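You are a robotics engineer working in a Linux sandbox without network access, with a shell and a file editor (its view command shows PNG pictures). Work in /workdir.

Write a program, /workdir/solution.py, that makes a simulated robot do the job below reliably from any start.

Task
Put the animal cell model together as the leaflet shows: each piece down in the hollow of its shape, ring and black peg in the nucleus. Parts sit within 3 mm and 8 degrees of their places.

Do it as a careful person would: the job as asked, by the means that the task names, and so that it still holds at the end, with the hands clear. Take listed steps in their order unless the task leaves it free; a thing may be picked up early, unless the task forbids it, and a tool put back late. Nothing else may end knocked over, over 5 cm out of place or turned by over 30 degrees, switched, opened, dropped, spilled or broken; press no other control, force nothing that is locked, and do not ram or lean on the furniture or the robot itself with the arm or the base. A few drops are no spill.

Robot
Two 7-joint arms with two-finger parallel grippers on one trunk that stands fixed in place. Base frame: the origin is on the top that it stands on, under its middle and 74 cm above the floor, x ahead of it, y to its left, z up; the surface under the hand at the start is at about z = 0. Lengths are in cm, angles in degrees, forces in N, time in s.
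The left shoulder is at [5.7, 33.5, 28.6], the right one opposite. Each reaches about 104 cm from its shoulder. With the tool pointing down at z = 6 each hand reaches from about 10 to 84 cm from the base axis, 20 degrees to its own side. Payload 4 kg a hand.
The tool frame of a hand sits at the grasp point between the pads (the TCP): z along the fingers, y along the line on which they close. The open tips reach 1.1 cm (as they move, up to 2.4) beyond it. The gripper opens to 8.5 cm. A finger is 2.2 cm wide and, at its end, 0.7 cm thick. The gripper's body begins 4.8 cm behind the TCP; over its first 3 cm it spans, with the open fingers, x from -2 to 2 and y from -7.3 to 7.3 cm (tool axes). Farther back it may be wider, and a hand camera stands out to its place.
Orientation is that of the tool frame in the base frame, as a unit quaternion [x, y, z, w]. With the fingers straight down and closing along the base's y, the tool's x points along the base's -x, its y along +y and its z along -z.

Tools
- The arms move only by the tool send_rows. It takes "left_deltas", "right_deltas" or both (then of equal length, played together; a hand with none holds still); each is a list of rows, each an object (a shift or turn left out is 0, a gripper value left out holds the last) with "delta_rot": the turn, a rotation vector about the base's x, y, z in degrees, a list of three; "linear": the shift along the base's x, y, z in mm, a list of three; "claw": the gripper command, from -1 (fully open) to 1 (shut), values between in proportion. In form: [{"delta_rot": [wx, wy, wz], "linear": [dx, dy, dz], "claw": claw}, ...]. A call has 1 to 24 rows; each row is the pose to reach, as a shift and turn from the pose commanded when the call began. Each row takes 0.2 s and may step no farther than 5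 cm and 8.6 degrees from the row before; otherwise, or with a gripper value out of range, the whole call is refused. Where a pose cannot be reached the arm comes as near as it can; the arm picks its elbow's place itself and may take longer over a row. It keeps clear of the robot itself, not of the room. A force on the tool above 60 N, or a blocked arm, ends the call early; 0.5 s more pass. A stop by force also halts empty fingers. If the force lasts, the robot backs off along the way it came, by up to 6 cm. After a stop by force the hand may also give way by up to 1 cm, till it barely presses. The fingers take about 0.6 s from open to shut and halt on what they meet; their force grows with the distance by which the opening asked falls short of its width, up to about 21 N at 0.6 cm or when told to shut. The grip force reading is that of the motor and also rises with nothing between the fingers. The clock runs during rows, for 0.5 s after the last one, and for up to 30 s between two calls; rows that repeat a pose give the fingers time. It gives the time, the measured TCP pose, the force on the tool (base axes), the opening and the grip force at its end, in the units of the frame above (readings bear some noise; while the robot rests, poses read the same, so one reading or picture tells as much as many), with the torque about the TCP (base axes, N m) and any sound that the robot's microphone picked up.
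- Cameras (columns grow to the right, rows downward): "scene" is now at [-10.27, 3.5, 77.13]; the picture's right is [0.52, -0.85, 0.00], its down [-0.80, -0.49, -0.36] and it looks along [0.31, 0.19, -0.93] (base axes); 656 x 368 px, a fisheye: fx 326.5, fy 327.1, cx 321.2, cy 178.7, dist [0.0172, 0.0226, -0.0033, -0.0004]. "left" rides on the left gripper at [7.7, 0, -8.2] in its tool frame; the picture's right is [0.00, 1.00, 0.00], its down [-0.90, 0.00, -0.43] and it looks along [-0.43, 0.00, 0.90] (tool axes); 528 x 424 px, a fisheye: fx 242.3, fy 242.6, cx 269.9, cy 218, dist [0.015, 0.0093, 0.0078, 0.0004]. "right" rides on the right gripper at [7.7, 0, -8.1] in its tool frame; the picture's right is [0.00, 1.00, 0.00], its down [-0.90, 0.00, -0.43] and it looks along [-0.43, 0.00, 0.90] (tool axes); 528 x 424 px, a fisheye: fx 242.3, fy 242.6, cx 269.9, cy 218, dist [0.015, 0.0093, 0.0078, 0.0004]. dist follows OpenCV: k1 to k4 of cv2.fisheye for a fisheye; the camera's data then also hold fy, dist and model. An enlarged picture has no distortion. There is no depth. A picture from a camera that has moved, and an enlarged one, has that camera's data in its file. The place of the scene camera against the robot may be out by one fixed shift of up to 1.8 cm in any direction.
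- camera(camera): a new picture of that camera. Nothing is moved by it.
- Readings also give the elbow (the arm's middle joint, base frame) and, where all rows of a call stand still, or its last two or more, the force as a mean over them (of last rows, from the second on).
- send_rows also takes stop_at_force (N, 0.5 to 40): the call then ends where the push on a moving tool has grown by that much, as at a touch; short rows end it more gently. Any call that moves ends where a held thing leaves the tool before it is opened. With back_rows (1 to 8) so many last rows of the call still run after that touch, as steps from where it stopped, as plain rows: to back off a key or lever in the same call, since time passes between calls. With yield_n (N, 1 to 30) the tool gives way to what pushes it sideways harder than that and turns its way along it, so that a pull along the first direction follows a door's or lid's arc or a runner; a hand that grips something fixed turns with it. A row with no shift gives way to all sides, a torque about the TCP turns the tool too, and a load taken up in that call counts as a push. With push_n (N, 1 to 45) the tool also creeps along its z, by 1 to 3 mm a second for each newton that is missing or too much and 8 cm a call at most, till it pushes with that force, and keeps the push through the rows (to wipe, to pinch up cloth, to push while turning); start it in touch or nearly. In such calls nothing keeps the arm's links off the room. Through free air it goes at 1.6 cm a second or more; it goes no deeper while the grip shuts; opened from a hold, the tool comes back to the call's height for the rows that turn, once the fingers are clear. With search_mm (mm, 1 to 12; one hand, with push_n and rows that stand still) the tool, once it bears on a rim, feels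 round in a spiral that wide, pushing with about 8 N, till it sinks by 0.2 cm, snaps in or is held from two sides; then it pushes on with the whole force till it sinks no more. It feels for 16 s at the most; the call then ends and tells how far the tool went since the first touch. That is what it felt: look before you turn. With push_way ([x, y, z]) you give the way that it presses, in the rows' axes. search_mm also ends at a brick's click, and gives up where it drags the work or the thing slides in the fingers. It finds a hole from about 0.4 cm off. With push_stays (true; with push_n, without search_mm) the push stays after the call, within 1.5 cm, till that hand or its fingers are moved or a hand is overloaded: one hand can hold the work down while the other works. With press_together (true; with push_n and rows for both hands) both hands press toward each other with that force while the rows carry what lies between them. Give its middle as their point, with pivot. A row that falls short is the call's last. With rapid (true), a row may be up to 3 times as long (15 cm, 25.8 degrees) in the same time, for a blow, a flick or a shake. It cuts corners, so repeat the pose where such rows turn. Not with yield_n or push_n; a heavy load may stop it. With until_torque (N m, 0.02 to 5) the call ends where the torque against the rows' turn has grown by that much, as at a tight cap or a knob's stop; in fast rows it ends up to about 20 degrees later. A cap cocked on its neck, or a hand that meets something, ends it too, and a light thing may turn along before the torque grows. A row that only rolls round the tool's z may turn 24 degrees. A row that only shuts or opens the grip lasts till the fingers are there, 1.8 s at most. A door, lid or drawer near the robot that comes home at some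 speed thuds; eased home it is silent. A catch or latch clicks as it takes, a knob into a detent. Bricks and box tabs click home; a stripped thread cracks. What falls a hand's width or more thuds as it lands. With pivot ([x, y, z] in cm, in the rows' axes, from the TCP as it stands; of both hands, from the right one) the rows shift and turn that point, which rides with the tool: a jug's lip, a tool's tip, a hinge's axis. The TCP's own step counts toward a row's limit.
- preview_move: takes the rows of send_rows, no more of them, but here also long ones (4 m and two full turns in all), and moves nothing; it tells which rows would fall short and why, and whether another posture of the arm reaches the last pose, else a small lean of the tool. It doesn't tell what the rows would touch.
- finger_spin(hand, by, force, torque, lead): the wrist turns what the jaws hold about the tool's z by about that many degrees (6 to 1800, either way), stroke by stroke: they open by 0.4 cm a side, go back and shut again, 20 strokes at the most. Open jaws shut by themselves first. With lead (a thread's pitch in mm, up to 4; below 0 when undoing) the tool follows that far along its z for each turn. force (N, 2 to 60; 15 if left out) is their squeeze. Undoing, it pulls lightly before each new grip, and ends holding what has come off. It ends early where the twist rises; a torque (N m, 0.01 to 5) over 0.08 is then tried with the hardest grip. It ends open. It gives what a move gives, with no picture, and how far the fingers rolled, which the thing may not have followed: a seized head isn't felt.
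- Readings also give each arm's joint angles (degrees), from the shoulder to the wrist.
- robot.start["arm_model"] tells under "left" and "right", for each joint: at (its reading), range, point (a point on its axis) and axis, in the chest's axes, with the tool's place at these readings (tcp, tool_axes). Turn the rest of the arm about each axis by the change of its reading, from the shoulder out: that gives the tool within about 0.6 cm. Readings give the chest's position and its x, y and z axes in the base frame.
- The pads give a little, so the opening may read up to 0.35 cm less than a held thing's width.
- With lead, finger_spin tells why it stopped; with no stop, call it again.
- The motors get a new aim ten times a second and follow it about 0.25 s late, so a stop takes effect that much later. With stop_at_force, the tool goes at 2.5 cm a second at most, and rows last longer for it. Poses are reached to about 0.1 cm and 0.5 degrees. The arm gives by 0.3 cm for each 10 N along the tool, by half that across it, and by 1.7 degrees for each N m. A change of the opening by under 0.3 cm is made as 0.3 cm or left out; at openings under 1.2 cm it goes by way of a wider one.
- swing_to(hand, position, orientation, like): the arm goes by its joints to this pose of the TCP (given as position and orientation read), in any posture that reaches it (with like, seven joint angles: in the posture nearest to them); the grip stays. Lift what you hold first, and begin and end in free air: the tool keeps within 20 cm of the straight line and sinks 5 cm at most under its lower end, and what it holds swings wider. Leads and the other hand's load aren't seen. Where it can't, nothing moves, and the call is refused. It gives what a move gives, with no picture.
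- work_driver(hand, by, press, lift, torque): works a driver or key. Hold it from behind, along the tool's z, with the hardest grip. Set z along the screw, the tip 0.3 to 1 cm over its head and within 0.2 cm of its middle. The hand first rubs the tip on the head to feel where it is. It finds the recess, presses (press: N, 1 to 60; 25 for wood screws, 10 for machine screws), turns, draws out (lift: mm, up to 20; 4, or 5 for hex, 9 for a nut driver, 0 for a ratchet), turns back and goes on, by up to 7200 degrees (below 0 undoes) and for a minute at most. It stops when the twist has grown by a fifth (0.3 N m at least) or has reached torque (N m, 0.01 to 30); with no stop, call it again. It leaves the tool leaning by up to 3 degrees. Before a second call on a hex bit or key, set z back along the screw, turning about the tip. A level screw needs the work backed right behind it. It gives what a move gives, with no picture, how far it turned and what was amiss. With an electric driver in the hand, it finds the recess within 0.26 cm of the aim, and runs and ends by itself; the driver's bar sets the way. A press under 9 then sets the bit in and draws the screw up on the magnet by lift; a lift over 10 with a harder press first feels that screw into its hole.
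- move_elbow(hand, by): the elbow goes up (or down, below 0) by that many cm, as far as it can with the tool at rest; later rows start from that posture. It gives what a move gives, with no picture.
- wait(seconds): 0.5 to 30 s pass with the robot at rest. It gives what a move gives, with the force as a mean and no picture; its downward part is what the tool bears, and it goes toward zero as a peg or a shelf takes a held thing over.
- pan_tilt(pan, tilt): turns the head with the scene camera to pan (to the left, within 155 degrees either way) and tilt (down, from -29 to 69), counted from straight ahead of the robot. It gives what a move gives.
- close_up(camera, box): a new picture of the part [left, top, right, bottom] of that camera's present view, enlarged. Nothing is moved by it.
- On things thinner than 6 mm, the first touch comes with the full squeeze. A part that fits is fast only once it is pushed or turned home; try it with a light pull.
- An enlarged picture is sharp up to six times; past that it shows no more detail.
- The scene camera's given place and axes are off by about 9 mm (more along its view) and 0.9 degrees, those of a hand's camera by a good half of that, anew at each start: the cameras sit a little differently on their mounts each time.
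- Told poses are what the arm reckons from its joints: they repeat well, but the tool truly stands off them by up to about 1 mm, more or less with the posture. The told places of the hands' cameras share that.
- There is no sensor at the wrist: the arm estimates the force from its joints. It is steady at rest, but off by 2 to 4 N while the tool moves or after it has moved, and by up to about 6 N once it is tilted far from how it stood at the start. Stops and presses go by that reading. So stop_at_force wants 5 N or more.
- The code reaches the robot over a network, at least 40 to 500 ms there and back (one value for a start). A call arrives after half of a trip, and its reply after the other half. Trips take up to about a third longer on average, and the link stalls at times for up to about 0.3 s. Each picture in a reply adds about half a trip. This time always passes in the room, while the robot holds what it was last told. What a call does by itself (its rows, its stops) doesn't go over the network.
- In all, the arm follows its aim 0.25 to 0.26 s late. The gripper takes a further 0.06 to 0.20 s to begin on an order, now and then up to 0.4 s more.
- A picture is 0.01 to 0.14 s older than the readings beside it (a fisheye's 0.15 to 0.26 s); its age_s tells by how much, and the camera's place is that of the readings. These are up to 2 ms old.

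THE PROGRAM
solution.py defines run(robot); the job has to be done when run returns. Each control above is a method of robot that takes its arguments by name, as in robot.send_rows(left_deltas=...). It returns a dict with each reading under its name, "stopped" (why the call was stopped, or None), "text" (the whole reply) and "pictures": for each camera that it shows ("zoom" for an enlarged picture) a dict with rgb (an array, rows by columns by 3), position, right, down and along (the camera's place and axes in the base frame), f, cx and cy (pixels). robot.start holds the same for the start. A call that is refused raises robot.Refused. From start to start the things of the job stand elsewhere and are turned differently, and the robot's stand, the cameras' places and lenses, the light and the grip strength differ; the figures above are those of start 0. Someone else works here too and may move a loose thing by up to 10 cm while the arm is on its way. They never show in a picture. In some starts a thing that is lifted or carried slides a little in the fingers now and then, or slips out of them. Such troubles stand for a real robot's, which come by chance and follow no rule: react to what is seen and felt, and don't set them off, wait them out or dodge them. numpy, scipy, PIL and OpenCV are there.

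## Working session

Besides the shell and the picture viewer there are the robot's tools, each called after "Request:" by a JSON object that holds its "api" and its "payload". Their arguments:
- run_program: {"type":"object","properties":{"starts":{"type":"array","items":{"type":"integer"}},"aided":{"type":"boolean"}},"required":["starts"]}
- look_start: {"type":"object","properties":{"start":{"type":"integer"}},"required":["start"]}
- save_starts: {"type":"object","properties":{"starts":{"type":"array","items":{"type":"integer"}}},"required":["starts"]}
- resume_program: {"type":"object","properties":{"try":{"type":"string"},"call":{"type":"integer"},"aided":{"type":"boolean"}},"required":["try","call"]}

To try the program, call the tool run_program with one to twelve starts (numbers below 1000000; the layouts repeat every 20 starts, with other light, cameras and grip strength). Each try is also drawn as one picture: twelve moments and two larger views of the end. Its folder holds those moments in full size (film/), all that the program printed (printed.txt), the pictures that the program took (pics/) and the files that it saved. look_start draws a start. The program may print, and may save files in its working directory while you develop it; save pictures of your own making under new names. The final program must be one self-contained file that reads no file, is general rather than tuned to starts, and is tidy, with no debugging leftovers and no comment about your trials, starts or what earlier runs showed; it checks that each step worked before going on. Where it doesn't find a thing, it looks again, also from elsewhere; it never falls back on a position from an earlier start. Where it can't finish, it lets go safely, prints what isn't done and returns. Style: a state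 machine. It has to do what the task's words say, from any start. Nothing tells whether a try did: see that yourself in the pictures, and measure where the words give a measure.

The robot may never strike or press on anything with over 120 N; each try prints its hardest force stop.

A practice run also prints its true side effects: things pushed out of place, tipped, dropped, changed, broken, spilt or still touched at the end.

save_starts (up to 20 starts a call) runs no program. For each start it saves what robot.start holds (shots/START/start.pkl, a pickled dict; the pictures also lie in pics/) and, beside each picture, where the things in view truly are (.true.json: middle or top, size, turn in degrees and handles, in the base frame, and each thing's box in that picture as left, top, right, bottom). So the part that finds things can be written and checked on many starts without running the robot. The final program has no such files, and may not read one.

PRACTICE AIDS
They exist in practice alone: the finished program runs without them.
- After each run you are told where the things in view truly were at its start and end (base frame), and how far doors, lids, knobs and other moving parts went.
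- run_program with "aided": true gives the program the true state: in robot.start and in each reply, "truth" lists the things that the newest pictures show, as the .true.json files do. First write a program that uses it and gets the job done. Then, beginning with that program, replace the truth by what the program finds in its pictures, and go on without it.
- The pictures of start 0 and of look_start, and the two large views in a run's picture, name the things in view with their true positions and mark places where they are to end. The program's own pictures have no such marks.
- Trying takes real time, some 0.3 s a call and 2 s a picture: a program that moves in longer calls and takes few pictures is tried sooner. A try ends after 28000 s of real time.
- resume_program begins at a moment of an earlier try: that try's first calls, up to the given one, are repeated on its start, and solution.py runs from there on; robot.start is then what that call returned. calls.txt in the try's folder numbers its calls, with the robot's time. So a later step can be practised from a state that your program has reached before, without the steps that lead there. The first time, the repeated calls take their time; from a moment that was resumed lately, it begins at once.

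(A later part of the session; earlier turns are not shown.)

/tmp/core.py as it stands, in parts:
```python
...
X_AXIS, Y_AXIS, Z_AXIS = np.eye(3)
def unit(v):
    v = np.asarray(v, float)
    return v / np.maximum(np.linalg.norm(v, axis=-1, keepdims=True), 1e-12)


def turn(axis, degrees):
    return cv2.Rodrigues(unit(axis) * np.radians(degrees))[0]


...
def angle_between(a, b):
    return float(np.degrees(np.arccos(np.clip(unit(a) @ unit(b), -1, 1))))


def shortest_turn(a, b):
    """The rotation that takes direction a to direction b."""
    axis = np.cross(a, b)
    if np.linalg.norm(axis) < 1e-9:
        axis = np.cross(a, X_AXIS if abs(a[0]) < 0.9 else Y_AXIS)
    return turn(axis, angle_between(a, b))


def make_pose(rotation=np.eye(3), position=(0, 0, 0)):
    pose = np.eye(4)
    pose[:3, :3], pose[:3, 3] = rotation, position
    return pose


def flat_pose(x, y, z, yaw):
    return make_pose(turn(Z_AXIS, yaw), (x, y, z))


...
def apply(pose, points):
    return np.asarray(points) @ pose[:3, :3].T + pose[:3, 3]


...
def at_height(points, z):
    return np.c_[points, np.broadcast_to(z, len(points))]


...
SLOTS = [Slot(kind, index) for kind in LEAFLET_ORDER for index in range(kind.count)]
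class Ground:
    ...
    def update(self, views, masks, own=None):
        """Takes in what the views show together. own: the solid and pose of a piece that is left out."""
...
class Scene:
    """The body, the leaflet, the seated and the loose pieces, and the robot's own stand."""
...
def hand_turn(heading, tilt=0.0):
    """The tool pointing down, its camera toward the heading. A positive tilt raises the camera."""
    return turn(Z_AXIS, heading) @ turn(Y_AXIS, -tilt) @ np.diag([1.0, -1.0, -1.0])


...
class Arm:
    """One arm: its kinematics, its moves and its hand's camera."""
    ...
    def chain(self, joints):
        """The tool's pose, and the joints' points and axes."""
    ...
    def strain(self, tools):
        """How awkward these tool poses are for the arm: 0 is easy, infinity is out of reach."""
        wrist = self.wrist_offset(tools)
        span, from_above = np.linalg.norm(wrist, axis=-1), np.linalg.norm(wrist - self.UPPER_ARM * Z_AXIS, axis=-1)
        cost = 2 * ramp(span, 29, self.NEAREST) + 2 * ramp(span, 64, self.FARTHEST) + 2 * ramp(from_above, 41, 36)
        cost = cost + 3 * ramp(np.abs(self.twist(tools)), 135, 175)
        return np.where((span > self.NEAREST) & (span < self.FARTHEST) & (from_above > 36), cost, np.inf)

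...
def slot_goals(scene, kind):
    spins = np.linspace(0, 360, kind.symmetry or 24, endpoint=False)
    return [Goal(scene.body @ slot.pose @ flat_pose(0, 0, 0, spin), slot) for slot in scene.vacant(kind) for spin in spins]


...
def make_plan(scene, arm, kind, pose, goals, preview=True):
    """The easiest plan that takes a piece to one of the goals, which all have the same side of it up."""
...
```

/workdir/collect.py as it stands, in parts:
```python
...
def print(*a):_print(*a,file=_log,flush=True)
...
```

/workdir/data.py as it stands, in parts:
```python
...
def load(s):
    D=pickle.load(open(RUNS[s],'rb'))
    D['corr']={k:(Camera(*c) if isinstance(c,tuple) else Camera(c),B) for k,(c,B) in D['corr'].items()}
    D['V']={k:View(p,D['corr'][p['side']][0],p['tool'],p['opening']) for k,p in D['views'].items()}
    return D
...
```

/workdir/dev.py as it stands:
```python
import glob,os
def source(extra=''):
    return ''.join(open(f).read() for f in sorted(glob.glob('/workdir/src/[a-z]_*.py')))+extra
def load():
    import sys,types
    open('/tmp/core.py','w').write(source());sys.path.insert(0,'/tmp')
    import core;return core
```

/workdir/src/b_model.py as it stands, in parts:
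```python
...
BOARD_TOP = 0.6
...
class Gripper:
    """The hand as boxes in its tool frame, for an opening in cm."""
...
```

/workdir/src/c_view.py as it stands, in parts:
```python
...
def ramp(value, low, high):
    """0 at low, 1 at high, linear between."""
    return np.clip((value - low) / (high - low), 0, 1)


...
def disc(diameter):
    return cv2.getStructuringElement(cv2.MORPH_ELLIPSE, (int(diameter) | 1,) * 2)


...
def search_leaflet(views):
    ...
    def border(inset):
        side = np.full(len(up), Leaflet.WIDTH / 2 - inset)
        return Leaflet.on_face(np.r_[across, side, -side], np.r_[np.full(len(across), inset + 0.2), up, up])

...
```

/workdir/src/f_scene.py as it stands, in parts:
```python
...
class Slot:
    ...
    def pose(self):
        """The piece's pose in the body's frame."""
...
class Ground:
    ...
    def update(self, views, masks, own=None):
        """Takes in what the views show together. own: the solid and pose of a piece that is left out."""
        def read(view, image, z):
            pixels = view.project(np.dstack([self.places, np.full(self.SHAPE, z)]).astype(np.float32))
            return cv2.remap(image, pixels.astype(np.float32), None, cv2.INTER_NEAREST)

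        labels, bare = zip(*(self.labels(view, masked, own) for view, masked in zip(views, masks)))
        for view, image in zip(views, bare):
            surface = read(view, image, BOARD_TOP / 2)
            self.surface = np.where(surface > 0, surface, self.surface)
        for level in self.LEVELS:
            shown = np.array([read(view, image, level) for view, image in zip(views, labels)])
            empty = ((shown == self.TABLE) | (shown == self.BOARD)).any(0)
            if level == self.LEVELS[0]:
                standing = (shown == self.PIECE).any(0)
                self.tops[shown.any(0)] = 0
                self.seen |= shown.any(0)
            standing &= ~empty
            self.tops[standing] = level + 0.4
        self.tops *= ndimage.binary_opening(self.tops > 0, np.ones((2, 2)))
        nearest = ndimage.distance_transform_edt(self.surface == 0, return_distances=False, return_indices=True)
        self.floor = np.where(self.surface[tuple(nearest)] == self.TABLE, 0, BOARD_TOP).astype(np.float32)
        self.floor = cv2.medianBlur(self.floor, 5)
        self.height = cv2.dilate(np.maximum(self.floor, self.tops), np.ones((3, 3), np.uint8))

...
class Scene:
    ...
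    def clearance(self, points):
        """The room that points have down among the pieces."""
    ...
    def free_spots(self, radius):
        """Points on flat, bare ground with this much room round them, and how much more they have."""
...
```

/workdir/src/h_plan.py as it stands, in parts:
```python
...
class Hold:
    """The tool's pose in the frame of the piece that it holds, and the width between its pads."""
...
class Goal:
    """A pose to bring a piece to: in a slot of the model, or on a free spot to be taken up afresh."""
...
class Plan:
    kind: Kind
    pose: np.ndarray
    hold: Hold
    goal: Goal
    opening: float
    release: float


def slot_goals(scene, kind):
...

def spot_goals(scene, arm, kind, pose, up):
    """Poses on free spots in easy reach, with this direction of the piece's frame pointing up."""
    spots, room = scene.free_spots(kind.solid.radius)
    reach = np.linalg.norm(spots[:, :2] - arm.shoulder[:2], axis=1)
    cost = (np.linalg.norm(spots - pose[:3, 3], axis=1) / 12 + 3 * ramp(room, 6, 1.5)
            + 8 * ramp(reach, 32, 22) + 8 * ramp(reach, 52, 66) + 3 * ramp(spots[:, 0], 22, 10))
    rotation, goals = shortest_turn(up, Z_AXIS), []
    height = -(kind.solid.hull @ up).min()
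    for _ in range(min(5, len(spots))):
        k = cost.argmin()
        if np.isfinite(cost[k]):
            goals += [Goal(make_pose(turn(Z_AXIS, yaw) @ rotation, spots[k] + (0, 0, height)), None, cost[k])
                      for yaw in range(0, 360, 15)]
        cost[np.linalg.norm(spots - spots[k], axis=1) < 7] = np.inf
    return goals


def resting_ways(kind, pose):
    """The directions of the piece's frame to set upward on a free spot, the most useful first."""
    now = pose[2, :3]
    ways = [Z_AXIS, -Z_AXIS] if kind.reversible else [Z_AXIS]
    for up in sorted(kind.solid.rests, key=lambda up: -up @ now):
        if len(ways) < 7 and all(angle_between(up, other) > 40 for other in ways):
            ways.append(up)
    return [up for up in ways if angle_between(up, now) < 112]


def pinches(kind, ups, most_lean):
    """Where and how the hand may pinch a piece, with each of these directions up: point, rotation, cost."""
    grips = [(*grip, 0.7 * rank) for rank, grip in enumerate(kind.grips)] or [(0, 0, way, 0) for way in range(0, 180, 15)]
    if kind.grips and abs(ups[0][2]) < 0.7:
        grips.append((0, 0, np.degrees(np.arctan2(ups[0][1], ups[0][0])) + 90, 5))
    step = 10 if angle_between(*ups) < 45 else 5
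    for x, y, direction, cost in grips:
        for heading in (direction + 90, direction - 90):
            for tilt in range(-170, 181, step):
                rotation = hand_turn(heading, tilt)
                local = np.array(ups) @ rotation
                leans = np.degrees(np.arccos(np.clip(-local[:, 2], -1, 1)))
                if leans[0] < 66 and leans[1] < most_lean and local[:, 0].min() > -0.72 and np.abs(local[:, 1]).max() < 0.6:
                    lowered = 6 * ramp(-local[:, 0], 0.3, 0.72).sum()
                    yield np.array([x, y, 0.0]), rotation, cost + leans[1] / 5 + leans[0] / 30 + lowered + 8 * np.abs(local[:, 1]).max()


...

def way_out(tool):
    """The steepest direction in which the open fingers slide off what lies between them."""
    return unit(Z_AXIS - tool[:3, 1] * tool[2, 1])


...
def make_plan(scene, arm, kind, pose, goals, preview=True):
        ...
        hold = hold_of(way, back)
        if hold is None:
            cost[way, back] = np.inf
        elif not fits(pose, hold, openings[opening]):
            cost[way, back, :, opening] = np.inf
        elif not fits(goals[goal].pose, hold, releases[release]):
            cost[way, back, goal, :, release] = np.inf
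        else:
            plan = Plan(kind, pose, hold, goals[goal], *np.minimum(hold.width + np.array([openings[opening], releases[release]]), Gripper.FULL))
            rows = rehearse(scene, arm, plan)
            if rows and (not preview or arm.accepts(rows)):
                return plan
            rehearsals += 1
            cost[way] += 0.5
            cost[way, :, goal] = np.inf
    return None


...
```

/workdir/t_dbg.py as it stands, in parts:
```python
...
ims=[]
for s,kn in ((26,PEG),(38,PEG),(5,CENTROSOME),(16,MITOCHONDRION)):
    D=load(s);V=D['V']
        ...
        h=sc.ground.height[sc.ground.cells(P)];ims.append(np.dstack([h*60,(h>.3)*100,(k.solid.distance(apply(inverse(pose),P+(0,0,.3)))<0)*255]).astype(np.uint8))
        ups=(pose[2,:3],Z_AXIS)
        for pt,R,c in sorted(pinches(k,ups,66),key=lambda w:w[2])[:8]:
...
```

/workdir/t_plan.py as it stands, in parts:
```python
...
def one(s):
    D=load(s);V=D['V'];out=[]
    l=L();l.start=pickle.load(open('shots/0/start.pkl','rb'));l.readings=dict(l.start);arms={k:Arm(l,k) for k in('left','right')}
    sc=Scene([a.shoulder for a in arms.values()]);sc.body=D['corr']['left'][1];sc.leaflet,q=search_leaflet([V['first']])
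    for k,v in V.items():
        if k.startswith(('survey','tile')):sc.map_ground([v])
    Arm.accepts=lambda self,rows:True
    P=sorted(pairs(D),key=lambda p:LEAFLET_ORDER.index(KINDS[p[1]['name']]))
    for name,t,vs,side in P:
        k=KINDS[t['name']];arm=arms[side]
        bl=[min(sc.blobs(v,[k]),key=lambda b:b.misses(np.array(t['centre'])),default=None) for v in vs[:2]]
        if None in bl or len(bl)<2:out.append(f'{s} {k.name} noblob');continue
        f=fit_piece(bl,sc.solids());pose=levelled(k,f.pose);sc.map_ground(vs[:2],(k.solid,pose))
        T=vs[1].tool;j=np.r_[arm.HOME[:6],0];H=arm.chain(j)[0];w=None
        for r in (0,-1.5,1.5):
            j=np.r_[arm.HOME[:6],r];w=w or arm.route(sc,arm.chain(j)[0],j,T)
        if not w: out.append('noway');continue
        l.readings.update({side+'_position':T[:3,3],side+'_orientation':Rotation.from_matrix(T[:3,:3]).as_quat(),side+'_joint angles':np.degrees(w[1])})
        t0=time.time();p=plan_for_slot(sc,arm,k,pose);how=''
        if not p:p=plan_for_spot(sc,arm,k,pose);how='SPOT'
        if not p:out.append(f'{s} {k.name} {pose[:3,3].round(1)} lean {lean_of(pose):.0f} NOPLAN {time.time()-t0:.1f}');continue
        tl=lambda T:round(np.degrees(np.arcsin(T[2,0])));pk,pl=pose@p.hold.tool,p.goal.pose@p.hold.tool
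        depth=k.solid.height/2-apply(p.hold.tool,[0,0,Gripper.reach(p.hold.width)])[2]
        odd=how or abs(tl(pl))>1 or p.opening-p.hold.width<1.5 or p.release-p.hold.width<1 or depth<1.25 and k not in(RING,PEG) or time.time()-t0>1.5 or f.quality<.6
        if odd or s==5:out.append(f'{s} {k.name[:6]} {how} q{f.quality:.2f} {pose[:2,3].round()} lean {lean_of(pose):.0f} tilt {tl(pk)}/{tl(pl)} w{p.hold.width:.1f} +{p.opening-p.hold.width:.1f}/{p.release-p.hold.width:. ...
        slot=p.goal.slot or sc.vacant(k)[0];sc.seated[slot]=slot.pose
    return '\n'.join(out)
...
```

View /workdir/v/a.png

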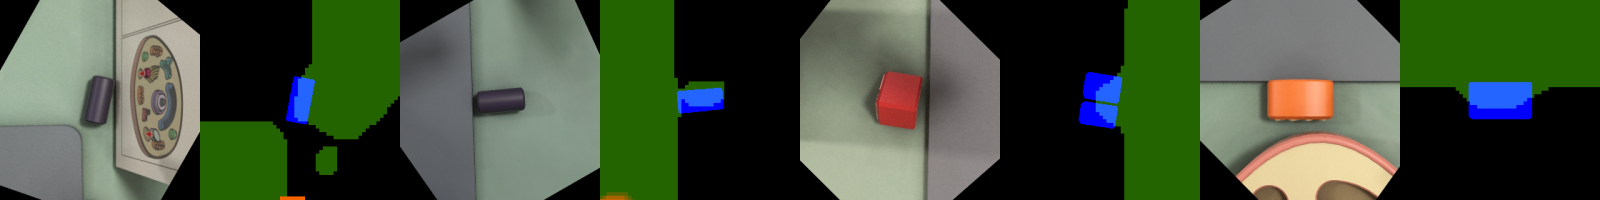

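```bash
cd /workdir && cat > ed.py <<'E'
def sub(fn,a,b,n=1):
    fn='/workdir/src/'+fn;s=open(fn).read();assert a in s,(fn,a);open(fn,'w').write(s.replace(a,b,n))
def between(fn,a,b,new):
    fn='/workdir/src/'+fn;s=open(fn).read();i=s.index(a);j=s.index(b,i) if b else len(s);open(fn,'w').write(s[:i]+new+s[j:])
E
python3 - <<'E'
from ed import *
between('f_scene.py','        nearest = ndimage.distance_transform_edt(self.surface == 0','        self.height = cv2.dilate','''        grey = cv2.morphologyEx((self.surface == self.BOARD).astype(np.uint8), cv2.MORPH_OPEN, disc(5))
        boards = np.zeros(self.SHAPE, np.uint8)
        for contour in cv2.findContours(grey, cv2.RETR_EXTERNAL, cv2.CHAIN_APPROX_SIMPLE)[0]:
            if cv2.contourArea(contour) * self.CELL ** 2 > 60:
                cv2.fillConvexPoly(boards, cv2.boxPoints(cv2.minAreaRect(contour)).round().astype(np.int32), 1)
        self.floor = cv2.medianBlur(boards & (self.surface != self.TABLE), 5).astype(np.float32) * BOARD_TOP
''')
sub('c_view.py','np.full(len(across), inset + 0.2)','np.full(len(across), inset + 0.35)')
between('h_plan.py','def spot_goals','def resting_ways','''def spot_goals(scene, arm, kind, pose, up):
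    """Poses on free spots in easy reach, with this direction of the piece's frame pointing up."""
    spots, room = scene.free_spots(kind.solid.radius)
    reach = np.linalg.norm(spots[:, :2] - arm.shoulder[:2], axis=1)
    cost = (np.linalg.norm(spots - pose[:3, 3], axis=1) / 12 + 3 * ramp(room, 6, 1.5)
            + 8 * ramp(reach, 32, 22) + 8 * ramp(reach, 50, 64) + 3 * ramp(spots[:, 0], 22, 10))
    rotation, goals = shortest_turn(up, Z_AXIS), []
    height = -(kind.solid.hull @ up).min()
    for _ in range(min(6, len(spots))):
        k = cost.argmin()
        if np.isfinite(cost[k]):
            goals += [Goal(make_pose(turn(Z_AXIS, yaw) @ rotation, spots[k] + (0, 0, height)), None, cost[k])
                      for yaw in range(0, 360, 15)]
        cost[np.linalg.norm(spots - spots[k], axis=1) < 7] = np.inf
    for goal in goals if abs(up[2]) < 0.5 else ():
        foot = np.degrees(np.arctan2(-goal.pose[1, 2], -goal.pose[0, 2]))
        raising = make_pose(hand_turn(foot, 58), goal.pose[:3, 3] + (0, 0, 2.5))
        goal.cost += min(arm.strain(raising), 8) + 6 * (scene.clearance(apply(raising, Gripper.HULL)).min() < 0)
    return goals


''')
between('h_plan.py','def pinches','def way_out','''def side_pinches(kind, ups):
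    """Pinches across a piece's walls: the point between the pads, the tool's rotation, and a cost."""
    grips = [(*grip, 0.7 * rank) for rank, grip in enumerate(kind.grips)] or [(0, 0, way, 0) for way in range(0, 180, 15)]
    if kind.grips and abs(ups[0][2]) < 0.7:
        grips.append((0, 0, np.degrees(np.arctan2(ups[0][1], ups[0][0])) + 90, 5))
    for x, y, direction, cost in grips:
        for heading in (direction + 90, direction - 90):
            for tilt in range(-170, 181, 10 if angle_between(*ups) < 45 else 5):
                yield np.array([x, y, 0.0]), hand_turn(heading, tilt), cost


def end_pinches(up):
    """Pinches of a lying piece by its top and its foot."""
    down = -unit(up * (1, 1, 0))
    for closing in (Z_AXIS, -Z_AXIS):
        rotation = np.c_[np.cross(closing, down), closing, down]
        for aside in (0, -0.6, 0.6):
            for tilt in (0, -15, 15, 30):
                yield aside * rotation[:, 0], rotation @ turn(Y_AXIS, tilt), 1 + 3 * abs(aside)


def pinches(kind, ups, most_lean):
    """The pinches that suit a piece with each of these two directions up, with their costs."""
    lying = max(abs(up[2]) for up in ups) < 0.6
    for point, rotation, cost in [*side_pinches(kind, ups), *(end_pinches(ups[0]) if lying else ())]:
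        local = np.array(ups) @ rotation
        leans, askew = np.degrees(np.arccos(np.clip(-local[:, 2], -1, 1))), np.abs(local[:, 1]).max()
        if leans[0] < 66 and leans[1] < most_lean and local[:, 0].min() > -0.72 and askew < 0.6:
            camera_low = ramp(-local[:, 0], 0.3, 0.72).sum()
            yield point, rotation, cost + leans[0] / 30 + leans[1] / 5 + 6 * camera_low + 12 * askew


def make_hold(solid, point, rotation, floors):
    """The hold whose pads reach as deep as the floors, given as (up, level), allow; None if too shallow."""
    half, pad = Gripper.PAD_HALF_WIDTH, point
    for up, level in floors:
        lowest = pad @ up - half * (abs(rotation[:, 0] @ up) + abs(rotation[:, 2] @ up))
        pad = pad + up * max(level - lowest, 0)
    heights = np.arange(solid.FOOT_CHAMFER - solid.height / 2, solid.height / 2 - solid.chamfer, 0.05)
    by_ends = abs(rotation[2, 1]) > 0.9
    contact = np.outer(np.arange(-0.6, 0.6, 0.05), floors[0][0]) if by_ends else point + np.outer(heights, Z_AXIS)
    contact = (contact - pad) @ rotation
    if 0.05 * np.sum((np.abs(contact[:, 0]) < half - 0.15) & (contact[:, 2] < half - 0.15)) < 0.3:
        return None
    wall = (np.vstack([solid.hull] + [at_height(solid.outline.points, z) for z in heights[::4]]) - pad) @ rotation
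    between = wall[(np.abs(wall[:, 0]) < half + 0.05) & (wall[:, 2] < half), 1]
    width = float(np.ptp(between)) if len(between) else np.inf
    if width > Gripper.FULL - 0.9:
        return None
    offset = (0, (between.max() + between.min()) / 2, half - Gripper.reach(width))
    return Hold(make_pose(rotation, pad + rotation @ offset), width)


''')
sub('h_plan.py','''    opening: float
    release: float
''','''    opening: float
    release: float
    cost: float
''')
sub('h_plan.py','''            plan = Plan(kind, pose, hold, goals[goal], *np.minimum(hold.width + np.array([openings[opening], releases[release]]), Gripper.FULL))
''','''            widths = np.minimum(hold.width + np.array([openings[opening], releases[release]]), Gripper.FULL)
            plan = Plan(kind, pose, hold, goals[goal], *widths, cost.min())
''')
E
sed -i 's/odd=how or abs(tl(pl))>1 or/odd=how or abs(tl(pl))>11 or k is ROUGH or/; s/depth<1.25 and/depth<1.05 and/; s/if odd or s==5/if odd/; s/ t{time.time()-t0:.1f} {p.goal/ c{p.cost:.1f} t{time.time()-t0:.1f} {p.goal/' t_plan.py; time python3 t_plan.py
```

```text
5 chroma SPOT q0.80 [23. 27.] lean 0 tilt -20/-20 w4.0 +1.7/1.2 d1.32 c8.5 t0.2 [38. 35.]
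5 black  SPOT q0.84 [37. 20.] lean 90 tilt -30/60 w1.6 +1.7/1.2 d1.15 c20.0 t0.6 [53. 47.]
5 rough   q0.87 [48. 34.] lean 0 tilt 0/0 w2.3 +1.7/0.7 d0.82 c6.6 t0.2 
5 centro SPOT q0.63 [ 18. -31.] lean 90 tilt -30/-30 w3.7 +1.7/1.2 d0.75 c21.5 t0.6 [ 35. -49.]
5 mitoch  q0.85 [22. 35.] lean 0 tilt -20/-20 w4.5 +1.7/1.2 d1.12 c9.1 t0.1 
13 rough   q0.76 [44. 32.] lean 0 tilt 0/0 w2.3 +1.7/0.7 d0.82 c6.0 t0.1 
13 centro  q0.85 [ 17. -43.] lean 0 tilt 30/30 w2.6 +1.7/1.2 d0.60 c13.5 t0.1 
13 mitoch SPOT q0.85 [15. 39.] lean 14 tilt 29/40 w4.5 +1.7/1.2 d1.69 c17.8 t0.1 [35. 47.]
13 vacuol  q0.81 [20. 24.] lean 0 tilt -20/-20 w2.5 +1.7/1.2 d1.12 c7.9 t0.0 
16 rough   q0.81 [49. 40.] lean 9 tilt 2/0 w2.3 +1.7/0.7 d0.82 c7.9 t0.1 
16 centro SPOT q0.79 [ 24. -37.] lean 91 tilt 56/-35 w3.0 +0.9/1.2 d1.77 c18.8 t0.1 [ 36. -43.]
16 mitoch SPOT q0.84 [ 33. -10.] lean 89 tilt 9/10 w4.5 +1.7/1.2 d1.47 c6.0 t0.4 [ 41. -16.]
15 chroma SPOT q0.80 [17. 36.] lean 0 tilt 30/30 w4.0 +1.7/1.2 d1.15 c15.2 t0.9 [34. 50.]
15 rough   q0.86 [41. 38.] lean 0 tilt 0/0 w2.3 +1.7/0.7 d0.82 c5.5 t0.1 
15 centro  q0.83 [ 18. -23.] lean 0 tilt -20/-20 w2.6 +1.7/1.2 d1.12 c9.2 t0.0 
15 mitoch  q0.87 [25. 33.] lean 0 tilt -20/-20 w2.1 +1.7/1.2 d1.12 c7.6 t0.0 
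15 vacuol  q0.91 [16. 46.] lean 13 tilt -28/-20 w2.5 +1.7/1.2 d1.12 c13.0 t0.1 
20 chroma SPOT q0.75 [20. 27.] lean 14 tilt 26/40 w4.0 +1.7/1.2 d0.99 c15.4 t0.2 [38. 29.]
20 rough   q0.78 [42. 47.] lean 0 tilt 0/0 w2.3 +1.7/0.7 d0.82 c5.6 t0.1 
20 centro SPOT q0.70 [ 42. -38.] lean 91 tilt 61/-30 w3.0 +1.7/1.2 d1.85 c15.1 t0.1 [ 41. -40.]
20 mitoch  q0.72 [ 22. -21.] lean 0 tilt -20/-20 w2.1 +1.7/1.2 d1.12 c7.4 t0.0 
20 vacuol  q0.70 [20. 50.] lean 17 tilt -28/-20 w2.5 +1.7/1.2 d1.12 c13.6 t0.1 
26 chroma SPOT q0.71 [21. 44.] lean 14 tilt 16/30 w4.0 +1.7/1.2 d1.15 c10.8 t0.2 [30. 54.]
26 black peg [51.8 23.4  0.8] lean 90 NOPLAN 1.7
26 rough   q0.75 [47. 43.] lean 0 tilt 0/0 w2.3 +1.7/0.7 d0.82 c6.9 t0.1 
26 centro  q0.88 [ 23. -30.] lean 0 tilt -20/-20 w3.0 +1.7/1.2 d1.12 c8.9 t0.0 
26 vacuol  q0.78 [26. 35.] lean 0 tilt 20/20 w2.5 +1.7/1.2 d1.12 c8.3 t0.0 
29 black   q0.82 [23. 25.] lean 0 tilt -20/-20 w1.6 +1.7/1.2 d0.72 c7.1 t0.1 
29 rough   q0.77 [37. 37.] lean 0 tilt 0/0 w2.3 +1.7/0.7 d0.82 c6.3 t0.2 
29 centro  q0.80 [ 22. -22.] lean 0 tilt -20/-20 w3.0 +1.7/1.2 d1.12 c7.5 t0.0 
29 mitoch SPOT q0.83 [ 26. -47.] lean 90 tilt 60/-30 w4.5 +1.7/1.2 d1.85 c15.7 t0.1 [ 32. -52.]
29 vacuol SPOT q0.69 [18. 31.] lean 0 tilt 30/30 w3.8 +1.7/1.2 d1.85 c13.5 t0.1 [35. 47.]
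38 chroma SPOT q0.77 [24. 32.] lean 0 tilt -20/-20 w4.0 +1.7/1.2 d1.32 c8.7 t0.2 [38. 36.]
38 black  SPOT q0.71 [46. 38.] lean 87 tilt -27/60 w1.6 +1.7/1.2 d2.05 c20.6 t0.2 [48. 41.]
38 rough  SPOT q0.85 [42. 51.] lean 0 tilt 0/0 w2.3 +1.7/1.2 d2.40 c3.3 t0.1 [36. 42.]
38 mitoch  q0.71 [ 20. -22.] lean 0 tilt -20/-20 w2.1 +1.7/1.2 d1.12 c7.9 t0.0 
38 lysoso  q0.94 [21. 40.] lean 0 tilt -20/-20 w2.1 +1.7/1.2 d1.12 c8.0 t0.1 
51 black   q0.74 [23. 34.] lean 0 tilt -20/-20 w1.6 +1.7/1.2 d0.72 c7.6 t0.1 
51 rough  SPOT q0.85 [15. 51.] lean 5 tilt 15/20 w2.5 +1.7/1.2 d2.02 c10.5 t0.2 [36. 44.]
51 smooth  q0.50 [ 42. -16.] lean 0 tilt 0/0 w1.4 +1.7/1.2 d1.50 c1.6 t0.0 
51 golgi   q0.57 [ 38. -25.] lean 0 tilt 0/0 w3.2 +1.7/1.2 d1.50 c1.3 t0.0 
51 centro SPOT q0.46 [ 14. -10.] lean 19 tilt 13/30 w3.0 +1.7/1.2 d1.85 c14.9 t0.3 [ 38. -36.]
51 mitoch  q0.56 [ 23. -28.] lean 0 tilt -20/-20 w4.5 +1.7/1.2 d1.12 c8.6 t0.0 
51 vacuol  q0.87 [21. 42.] lean 0 tilt -20/-20 w2.5 +1.7/1.2 d1.12 c8.4 t0.0 
real	1m9.184s
user	2m1.425s
sys	0m4.170s
```

```bash
cd /workdir && cat > t_slots.py <<'E'
from data import *
import re
from multiprocessing import Pool
class L:pass
B=[(float(a),float(b),float(c)) for a,b,c in re.findall(r'cell model body\s+\[([-\d.]+), ([-\d.]+), .*?yaw\s+(-?\d+)',open('tab.txt').read())]
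def one(i):
    l=L();l.start=pickle.load(open('shots/0/start.pkl','rb'));l.readings=dict(l.start);arms={k:Arm(l,k) for k in('left','right')}
    for s,a in arms.items():
        T=a.chain(a.HOME)[0];l.readings.update({s+'_position':T[:3,3],s+'_orientation':Rotation.from_matrix(T[:3,:3]).as_quat(),s+'_joint angles':np.degrees(a.HOME)})
    sc=Scene([a.shoulder for a in arms.values()]);x,y,yaw=B[i];sc.body=flat_pose(x,y,0,yaw);sc.leaflet=flat_pose(max(47,min(53,x+17)),y,0,0);out=[]
    for slot in SLOTS:
        k=slot.kind;r=[]
        for s,a in arms.items():
            pose=flat_pose(38,40*np.sign(a.shoulder[1]),.6+k.solid.height/2,20)
            p=make_plan(sc,a,k,pose,[g for g in slot_goals(sc,k) if g.slot==slot],False)
            r.append(f'{np.degrees(np.arcsin((p.goal.pose@p.hold.tool)[2,0])):.0f}' if p else 'X')
        if set(r)-{'0','-0'}:out.append(f"{k.name[:5]}{(sc.body@slot.pose)[:2,3].round().astype(int).tolist()}:{'/'.join(r)}")
        sc.seated[slot]=slot.pose
    return f'{i} {B[i]} '+' '.join(out)
for r in Pool(2).map(one,range(len(B))):print(r)
E
time python3 t_slots.py
sed -i 's/((26,PEG),(38,PEG),(5,CENTROSOME),(16,MITOCHONDRION))/((26,PEG),)/; s/ups=(pose\[2,:3\],Z_AXIS)/ups=(pose[2,:3],pose[2,:3])/' t_dbg.py; python3 t_dbg.py
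```

```text
0 (25.6, 6.4, -168.0) 
1 (28.7, 7.5, 27.0) 
2 (35.0, 7.0, -90.0) 
3 (29.0, 8.4, 21.0) 
4 (27.5, -2.8, 163.0) 
5 (34.1, 0.9, 92.0) 
6 (33.7, 6.2, -89.0) 
7 (36.1, 1.0, 85.0) 
8 (26.1, 17.2, -86.0) centr[20, 21]:-10/0 mitoc[19, 15]:10/0 mitoc[24, 29]:-20/0 vacuo[20, 25]:X/0
9 (25.9, -1.9, -168.0) 
10 (23.3, 5.0, -12.0) mitoc[11, 6]:-10/-10 lysos[15, 12]:-10/0 vacuo[14, 1]:-10/-10
11 (26.9, 11.4, 165.0) mitoc[16, 12]:-10/0 lysos[17, 18]:-10/0 perox[22, 19]:-10/0
12 (30.0, -3.0, -90.0) 
13 (30.6, -2.6, -92.0) 
14 (34.9, 7.0, -90.0) 
15 (21.5, 4.7, 179.0) mitoc[11, 3]:-20/-20 perox[15, 11]:-10/0
16 (34.9, 7.0, -90.0) 
17 (33.8, 11.3, -89.0) 
18 (22.4, 12.9, 4.0) rough[17, 18]:X/0 mitoc[11, 11]:10/0 lysos[12, 17]:-20/0
19 (23.0, 3.5, 170.0) mitoc[12, 4]:-10/-10
26 [[-0.98, 0.0, -0.19, 51.77], [-0.19, -0.0, 0.98, 23.4], [0.0, 1.0, 0.0, 0.76]] [53.  7.] -0.04541507389191013
   0.0 1.6 [-0.  0. -1.] strain 0.0 -3.26 [ 2.  -6.8 -2.8] -3.27 [ 2.  -6.8 -2.8] 0.45
   0.0 1.6 [-0.  0. -1.] strain 0.0 -3.26 [-2.   6.8 -2.8] -3.27 [-2.   6.8 -2.8] 0.45
   1.1 3.2 [-0.  0. -1.] strain 1.6 -0.89 [-6.  -3.8 -8.4] -0.89 [-6.  -3.8 -8.4] 0.45
   1.1 3.2 [-0.  0. -1.] strain 0.0 -4.34 [10.2  2.4 -8.2] -4.34 [10.2  2.4 -8.2] 0.45
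   2.3 1.6 [ 0.03 -0.17 -0.99] strain 0.0 -2.95 [ 2.  -6.8 -2.8] -2.97 [ 2.  -6.8 -2.8] 0.45
   2.3 1.6 [ 0.03 -0.17 -0.99] strain 0.0 -2.95 [-2.   6.8 -2.8] -2.97 [-2.   6.8 -2.8] 0.45
   2.4 1.6 [-0.03  0.17 -0.98] strain 0.0 -3.47 [ 2.  -6.8 -2.8] -3.48 [ 2.  -6.8 -2.8] 0.45
   2.4 1.6 [-0.03  0.17 -0.98] strain 0.0 -3.47 [-2.   6.8 -2.8] -3.48 [-2.   6.8 -2.8] 0.45
real	0m17.747s
user	0m31.262s
sys	0m0.208s
```

```bash
cd /workdir && python3 - <<'E'
from ed import *
sub('h_plan.py','for aside in (0, -0.6, 0.6):','for aside in (0, -0.45, 0.45, -0.85, 0.85):')
sub('h_plan.py','for tilt in (0, -15, 15, 30):','for tilt in (0, -7, 7, -15, 15, 30):')
E
python3 t_plan.py 26 | grep black; grep -n "stopped\|left the\|leaves" runs/00[2-5]*/printed.txt | cut -c1-260 | head
```

```text
26 black  SPOT q0.72 [52. 23.] lean 90 tilt 0/0 w3.2 +1.7/1.2 d1.60 c13.3 t0.9 [38. 53.]
runs/003_start0/printed.txt:1:dict_keys(['stopped', 'text', 'clock', 'left_position', 'left_orientation', 'left_force', 'left_wrist_torque', 'left_grip_width', 'left_grip_force', 'left_joint angles', 'left_elbow', 'right_position', 'right_orientation', 'right_
runs/003_start0/printed.txt:26:head pan, tilt: [31.4, 68.8] ['stopped', 'text', 'clock', 'left_position', 'left_orientation', 'left_force', 'left_wrist_torque', 'left_grip_width', 'left_grip_force', 'left_joint angles', 'left_elbow', 'right_position', 'right_o
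runs/003_start0/printed.txt:51:head pan, tilt: [31.4, 68.8] ['stopped', 'text', 'clock', 'left_position', 'left_orientation', 'left_force', 'left_wrist_torque', 'left_grip_width', 'left_grip_force', 'left_joint angles', 'left_elbow', 'right_position', 'right_o
runs/003_start0/printed.txt:73:head pan, tilt: [31.4, 68.8] ['stopped', 'text', 'clock', 'left_position', 'left_orientation', 'left_force', 'left_wrist_torque', 'left_grip_width', 'left_grip_force', 'left_joint angles', 'left_elbow', 'right_position', 'right_o
runs/005_start1/printed.txt:1:left hand would fall short: row 1, 2, 3 (row 1: joint 4 at its end (1 is at the shoulder); short by 5.9 cm and 0.0 degrees; another posture of the arm reaches the last pose) ['stopped', 'text', 'left hand would fall short', 'pictu
runs/005_start1/printed.txt:2:every row is in reach ['stopped', 'text', 'every row is in reach', 'pictures']
runs/005_start1/printed.txt:3:every row is in reach ['stopped', 'text', 'every row is in reach', 'pictures']
runs/005_start1/printed.txt:8:down 15.6 stopped in row 17 (left hand): the force on the tool changed by as much as was asked; the commanded pose now lies on the row's line, as far along as the tool got [35.97, 21.02, 2.38] F [1.6, -0.8, -1.0] w 0.0 27.1 ['stop
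runs/005_start1/printed.txt:13:down 26.9 stopped in row 17 (left hand): the force on the tool changed by as much as was asked; the commanded pose now lies on the row's line, as far along as the tool got [35.96, 37.01, 2.98] F [0.8, -0.5, 0.7] w 0.0 27.0 ['stop
runs/005_start1/printed.txt:18:down 39.1 stopped in row 18 (left hand): the force on the tool changed by as much as was asked; the commanded pose now lies on the row's line, as far along as the tool got [31.36, 5.67, 5.72] F [-0.5, -0.9, 0.6] w 0.0 27.1 ['stop
```

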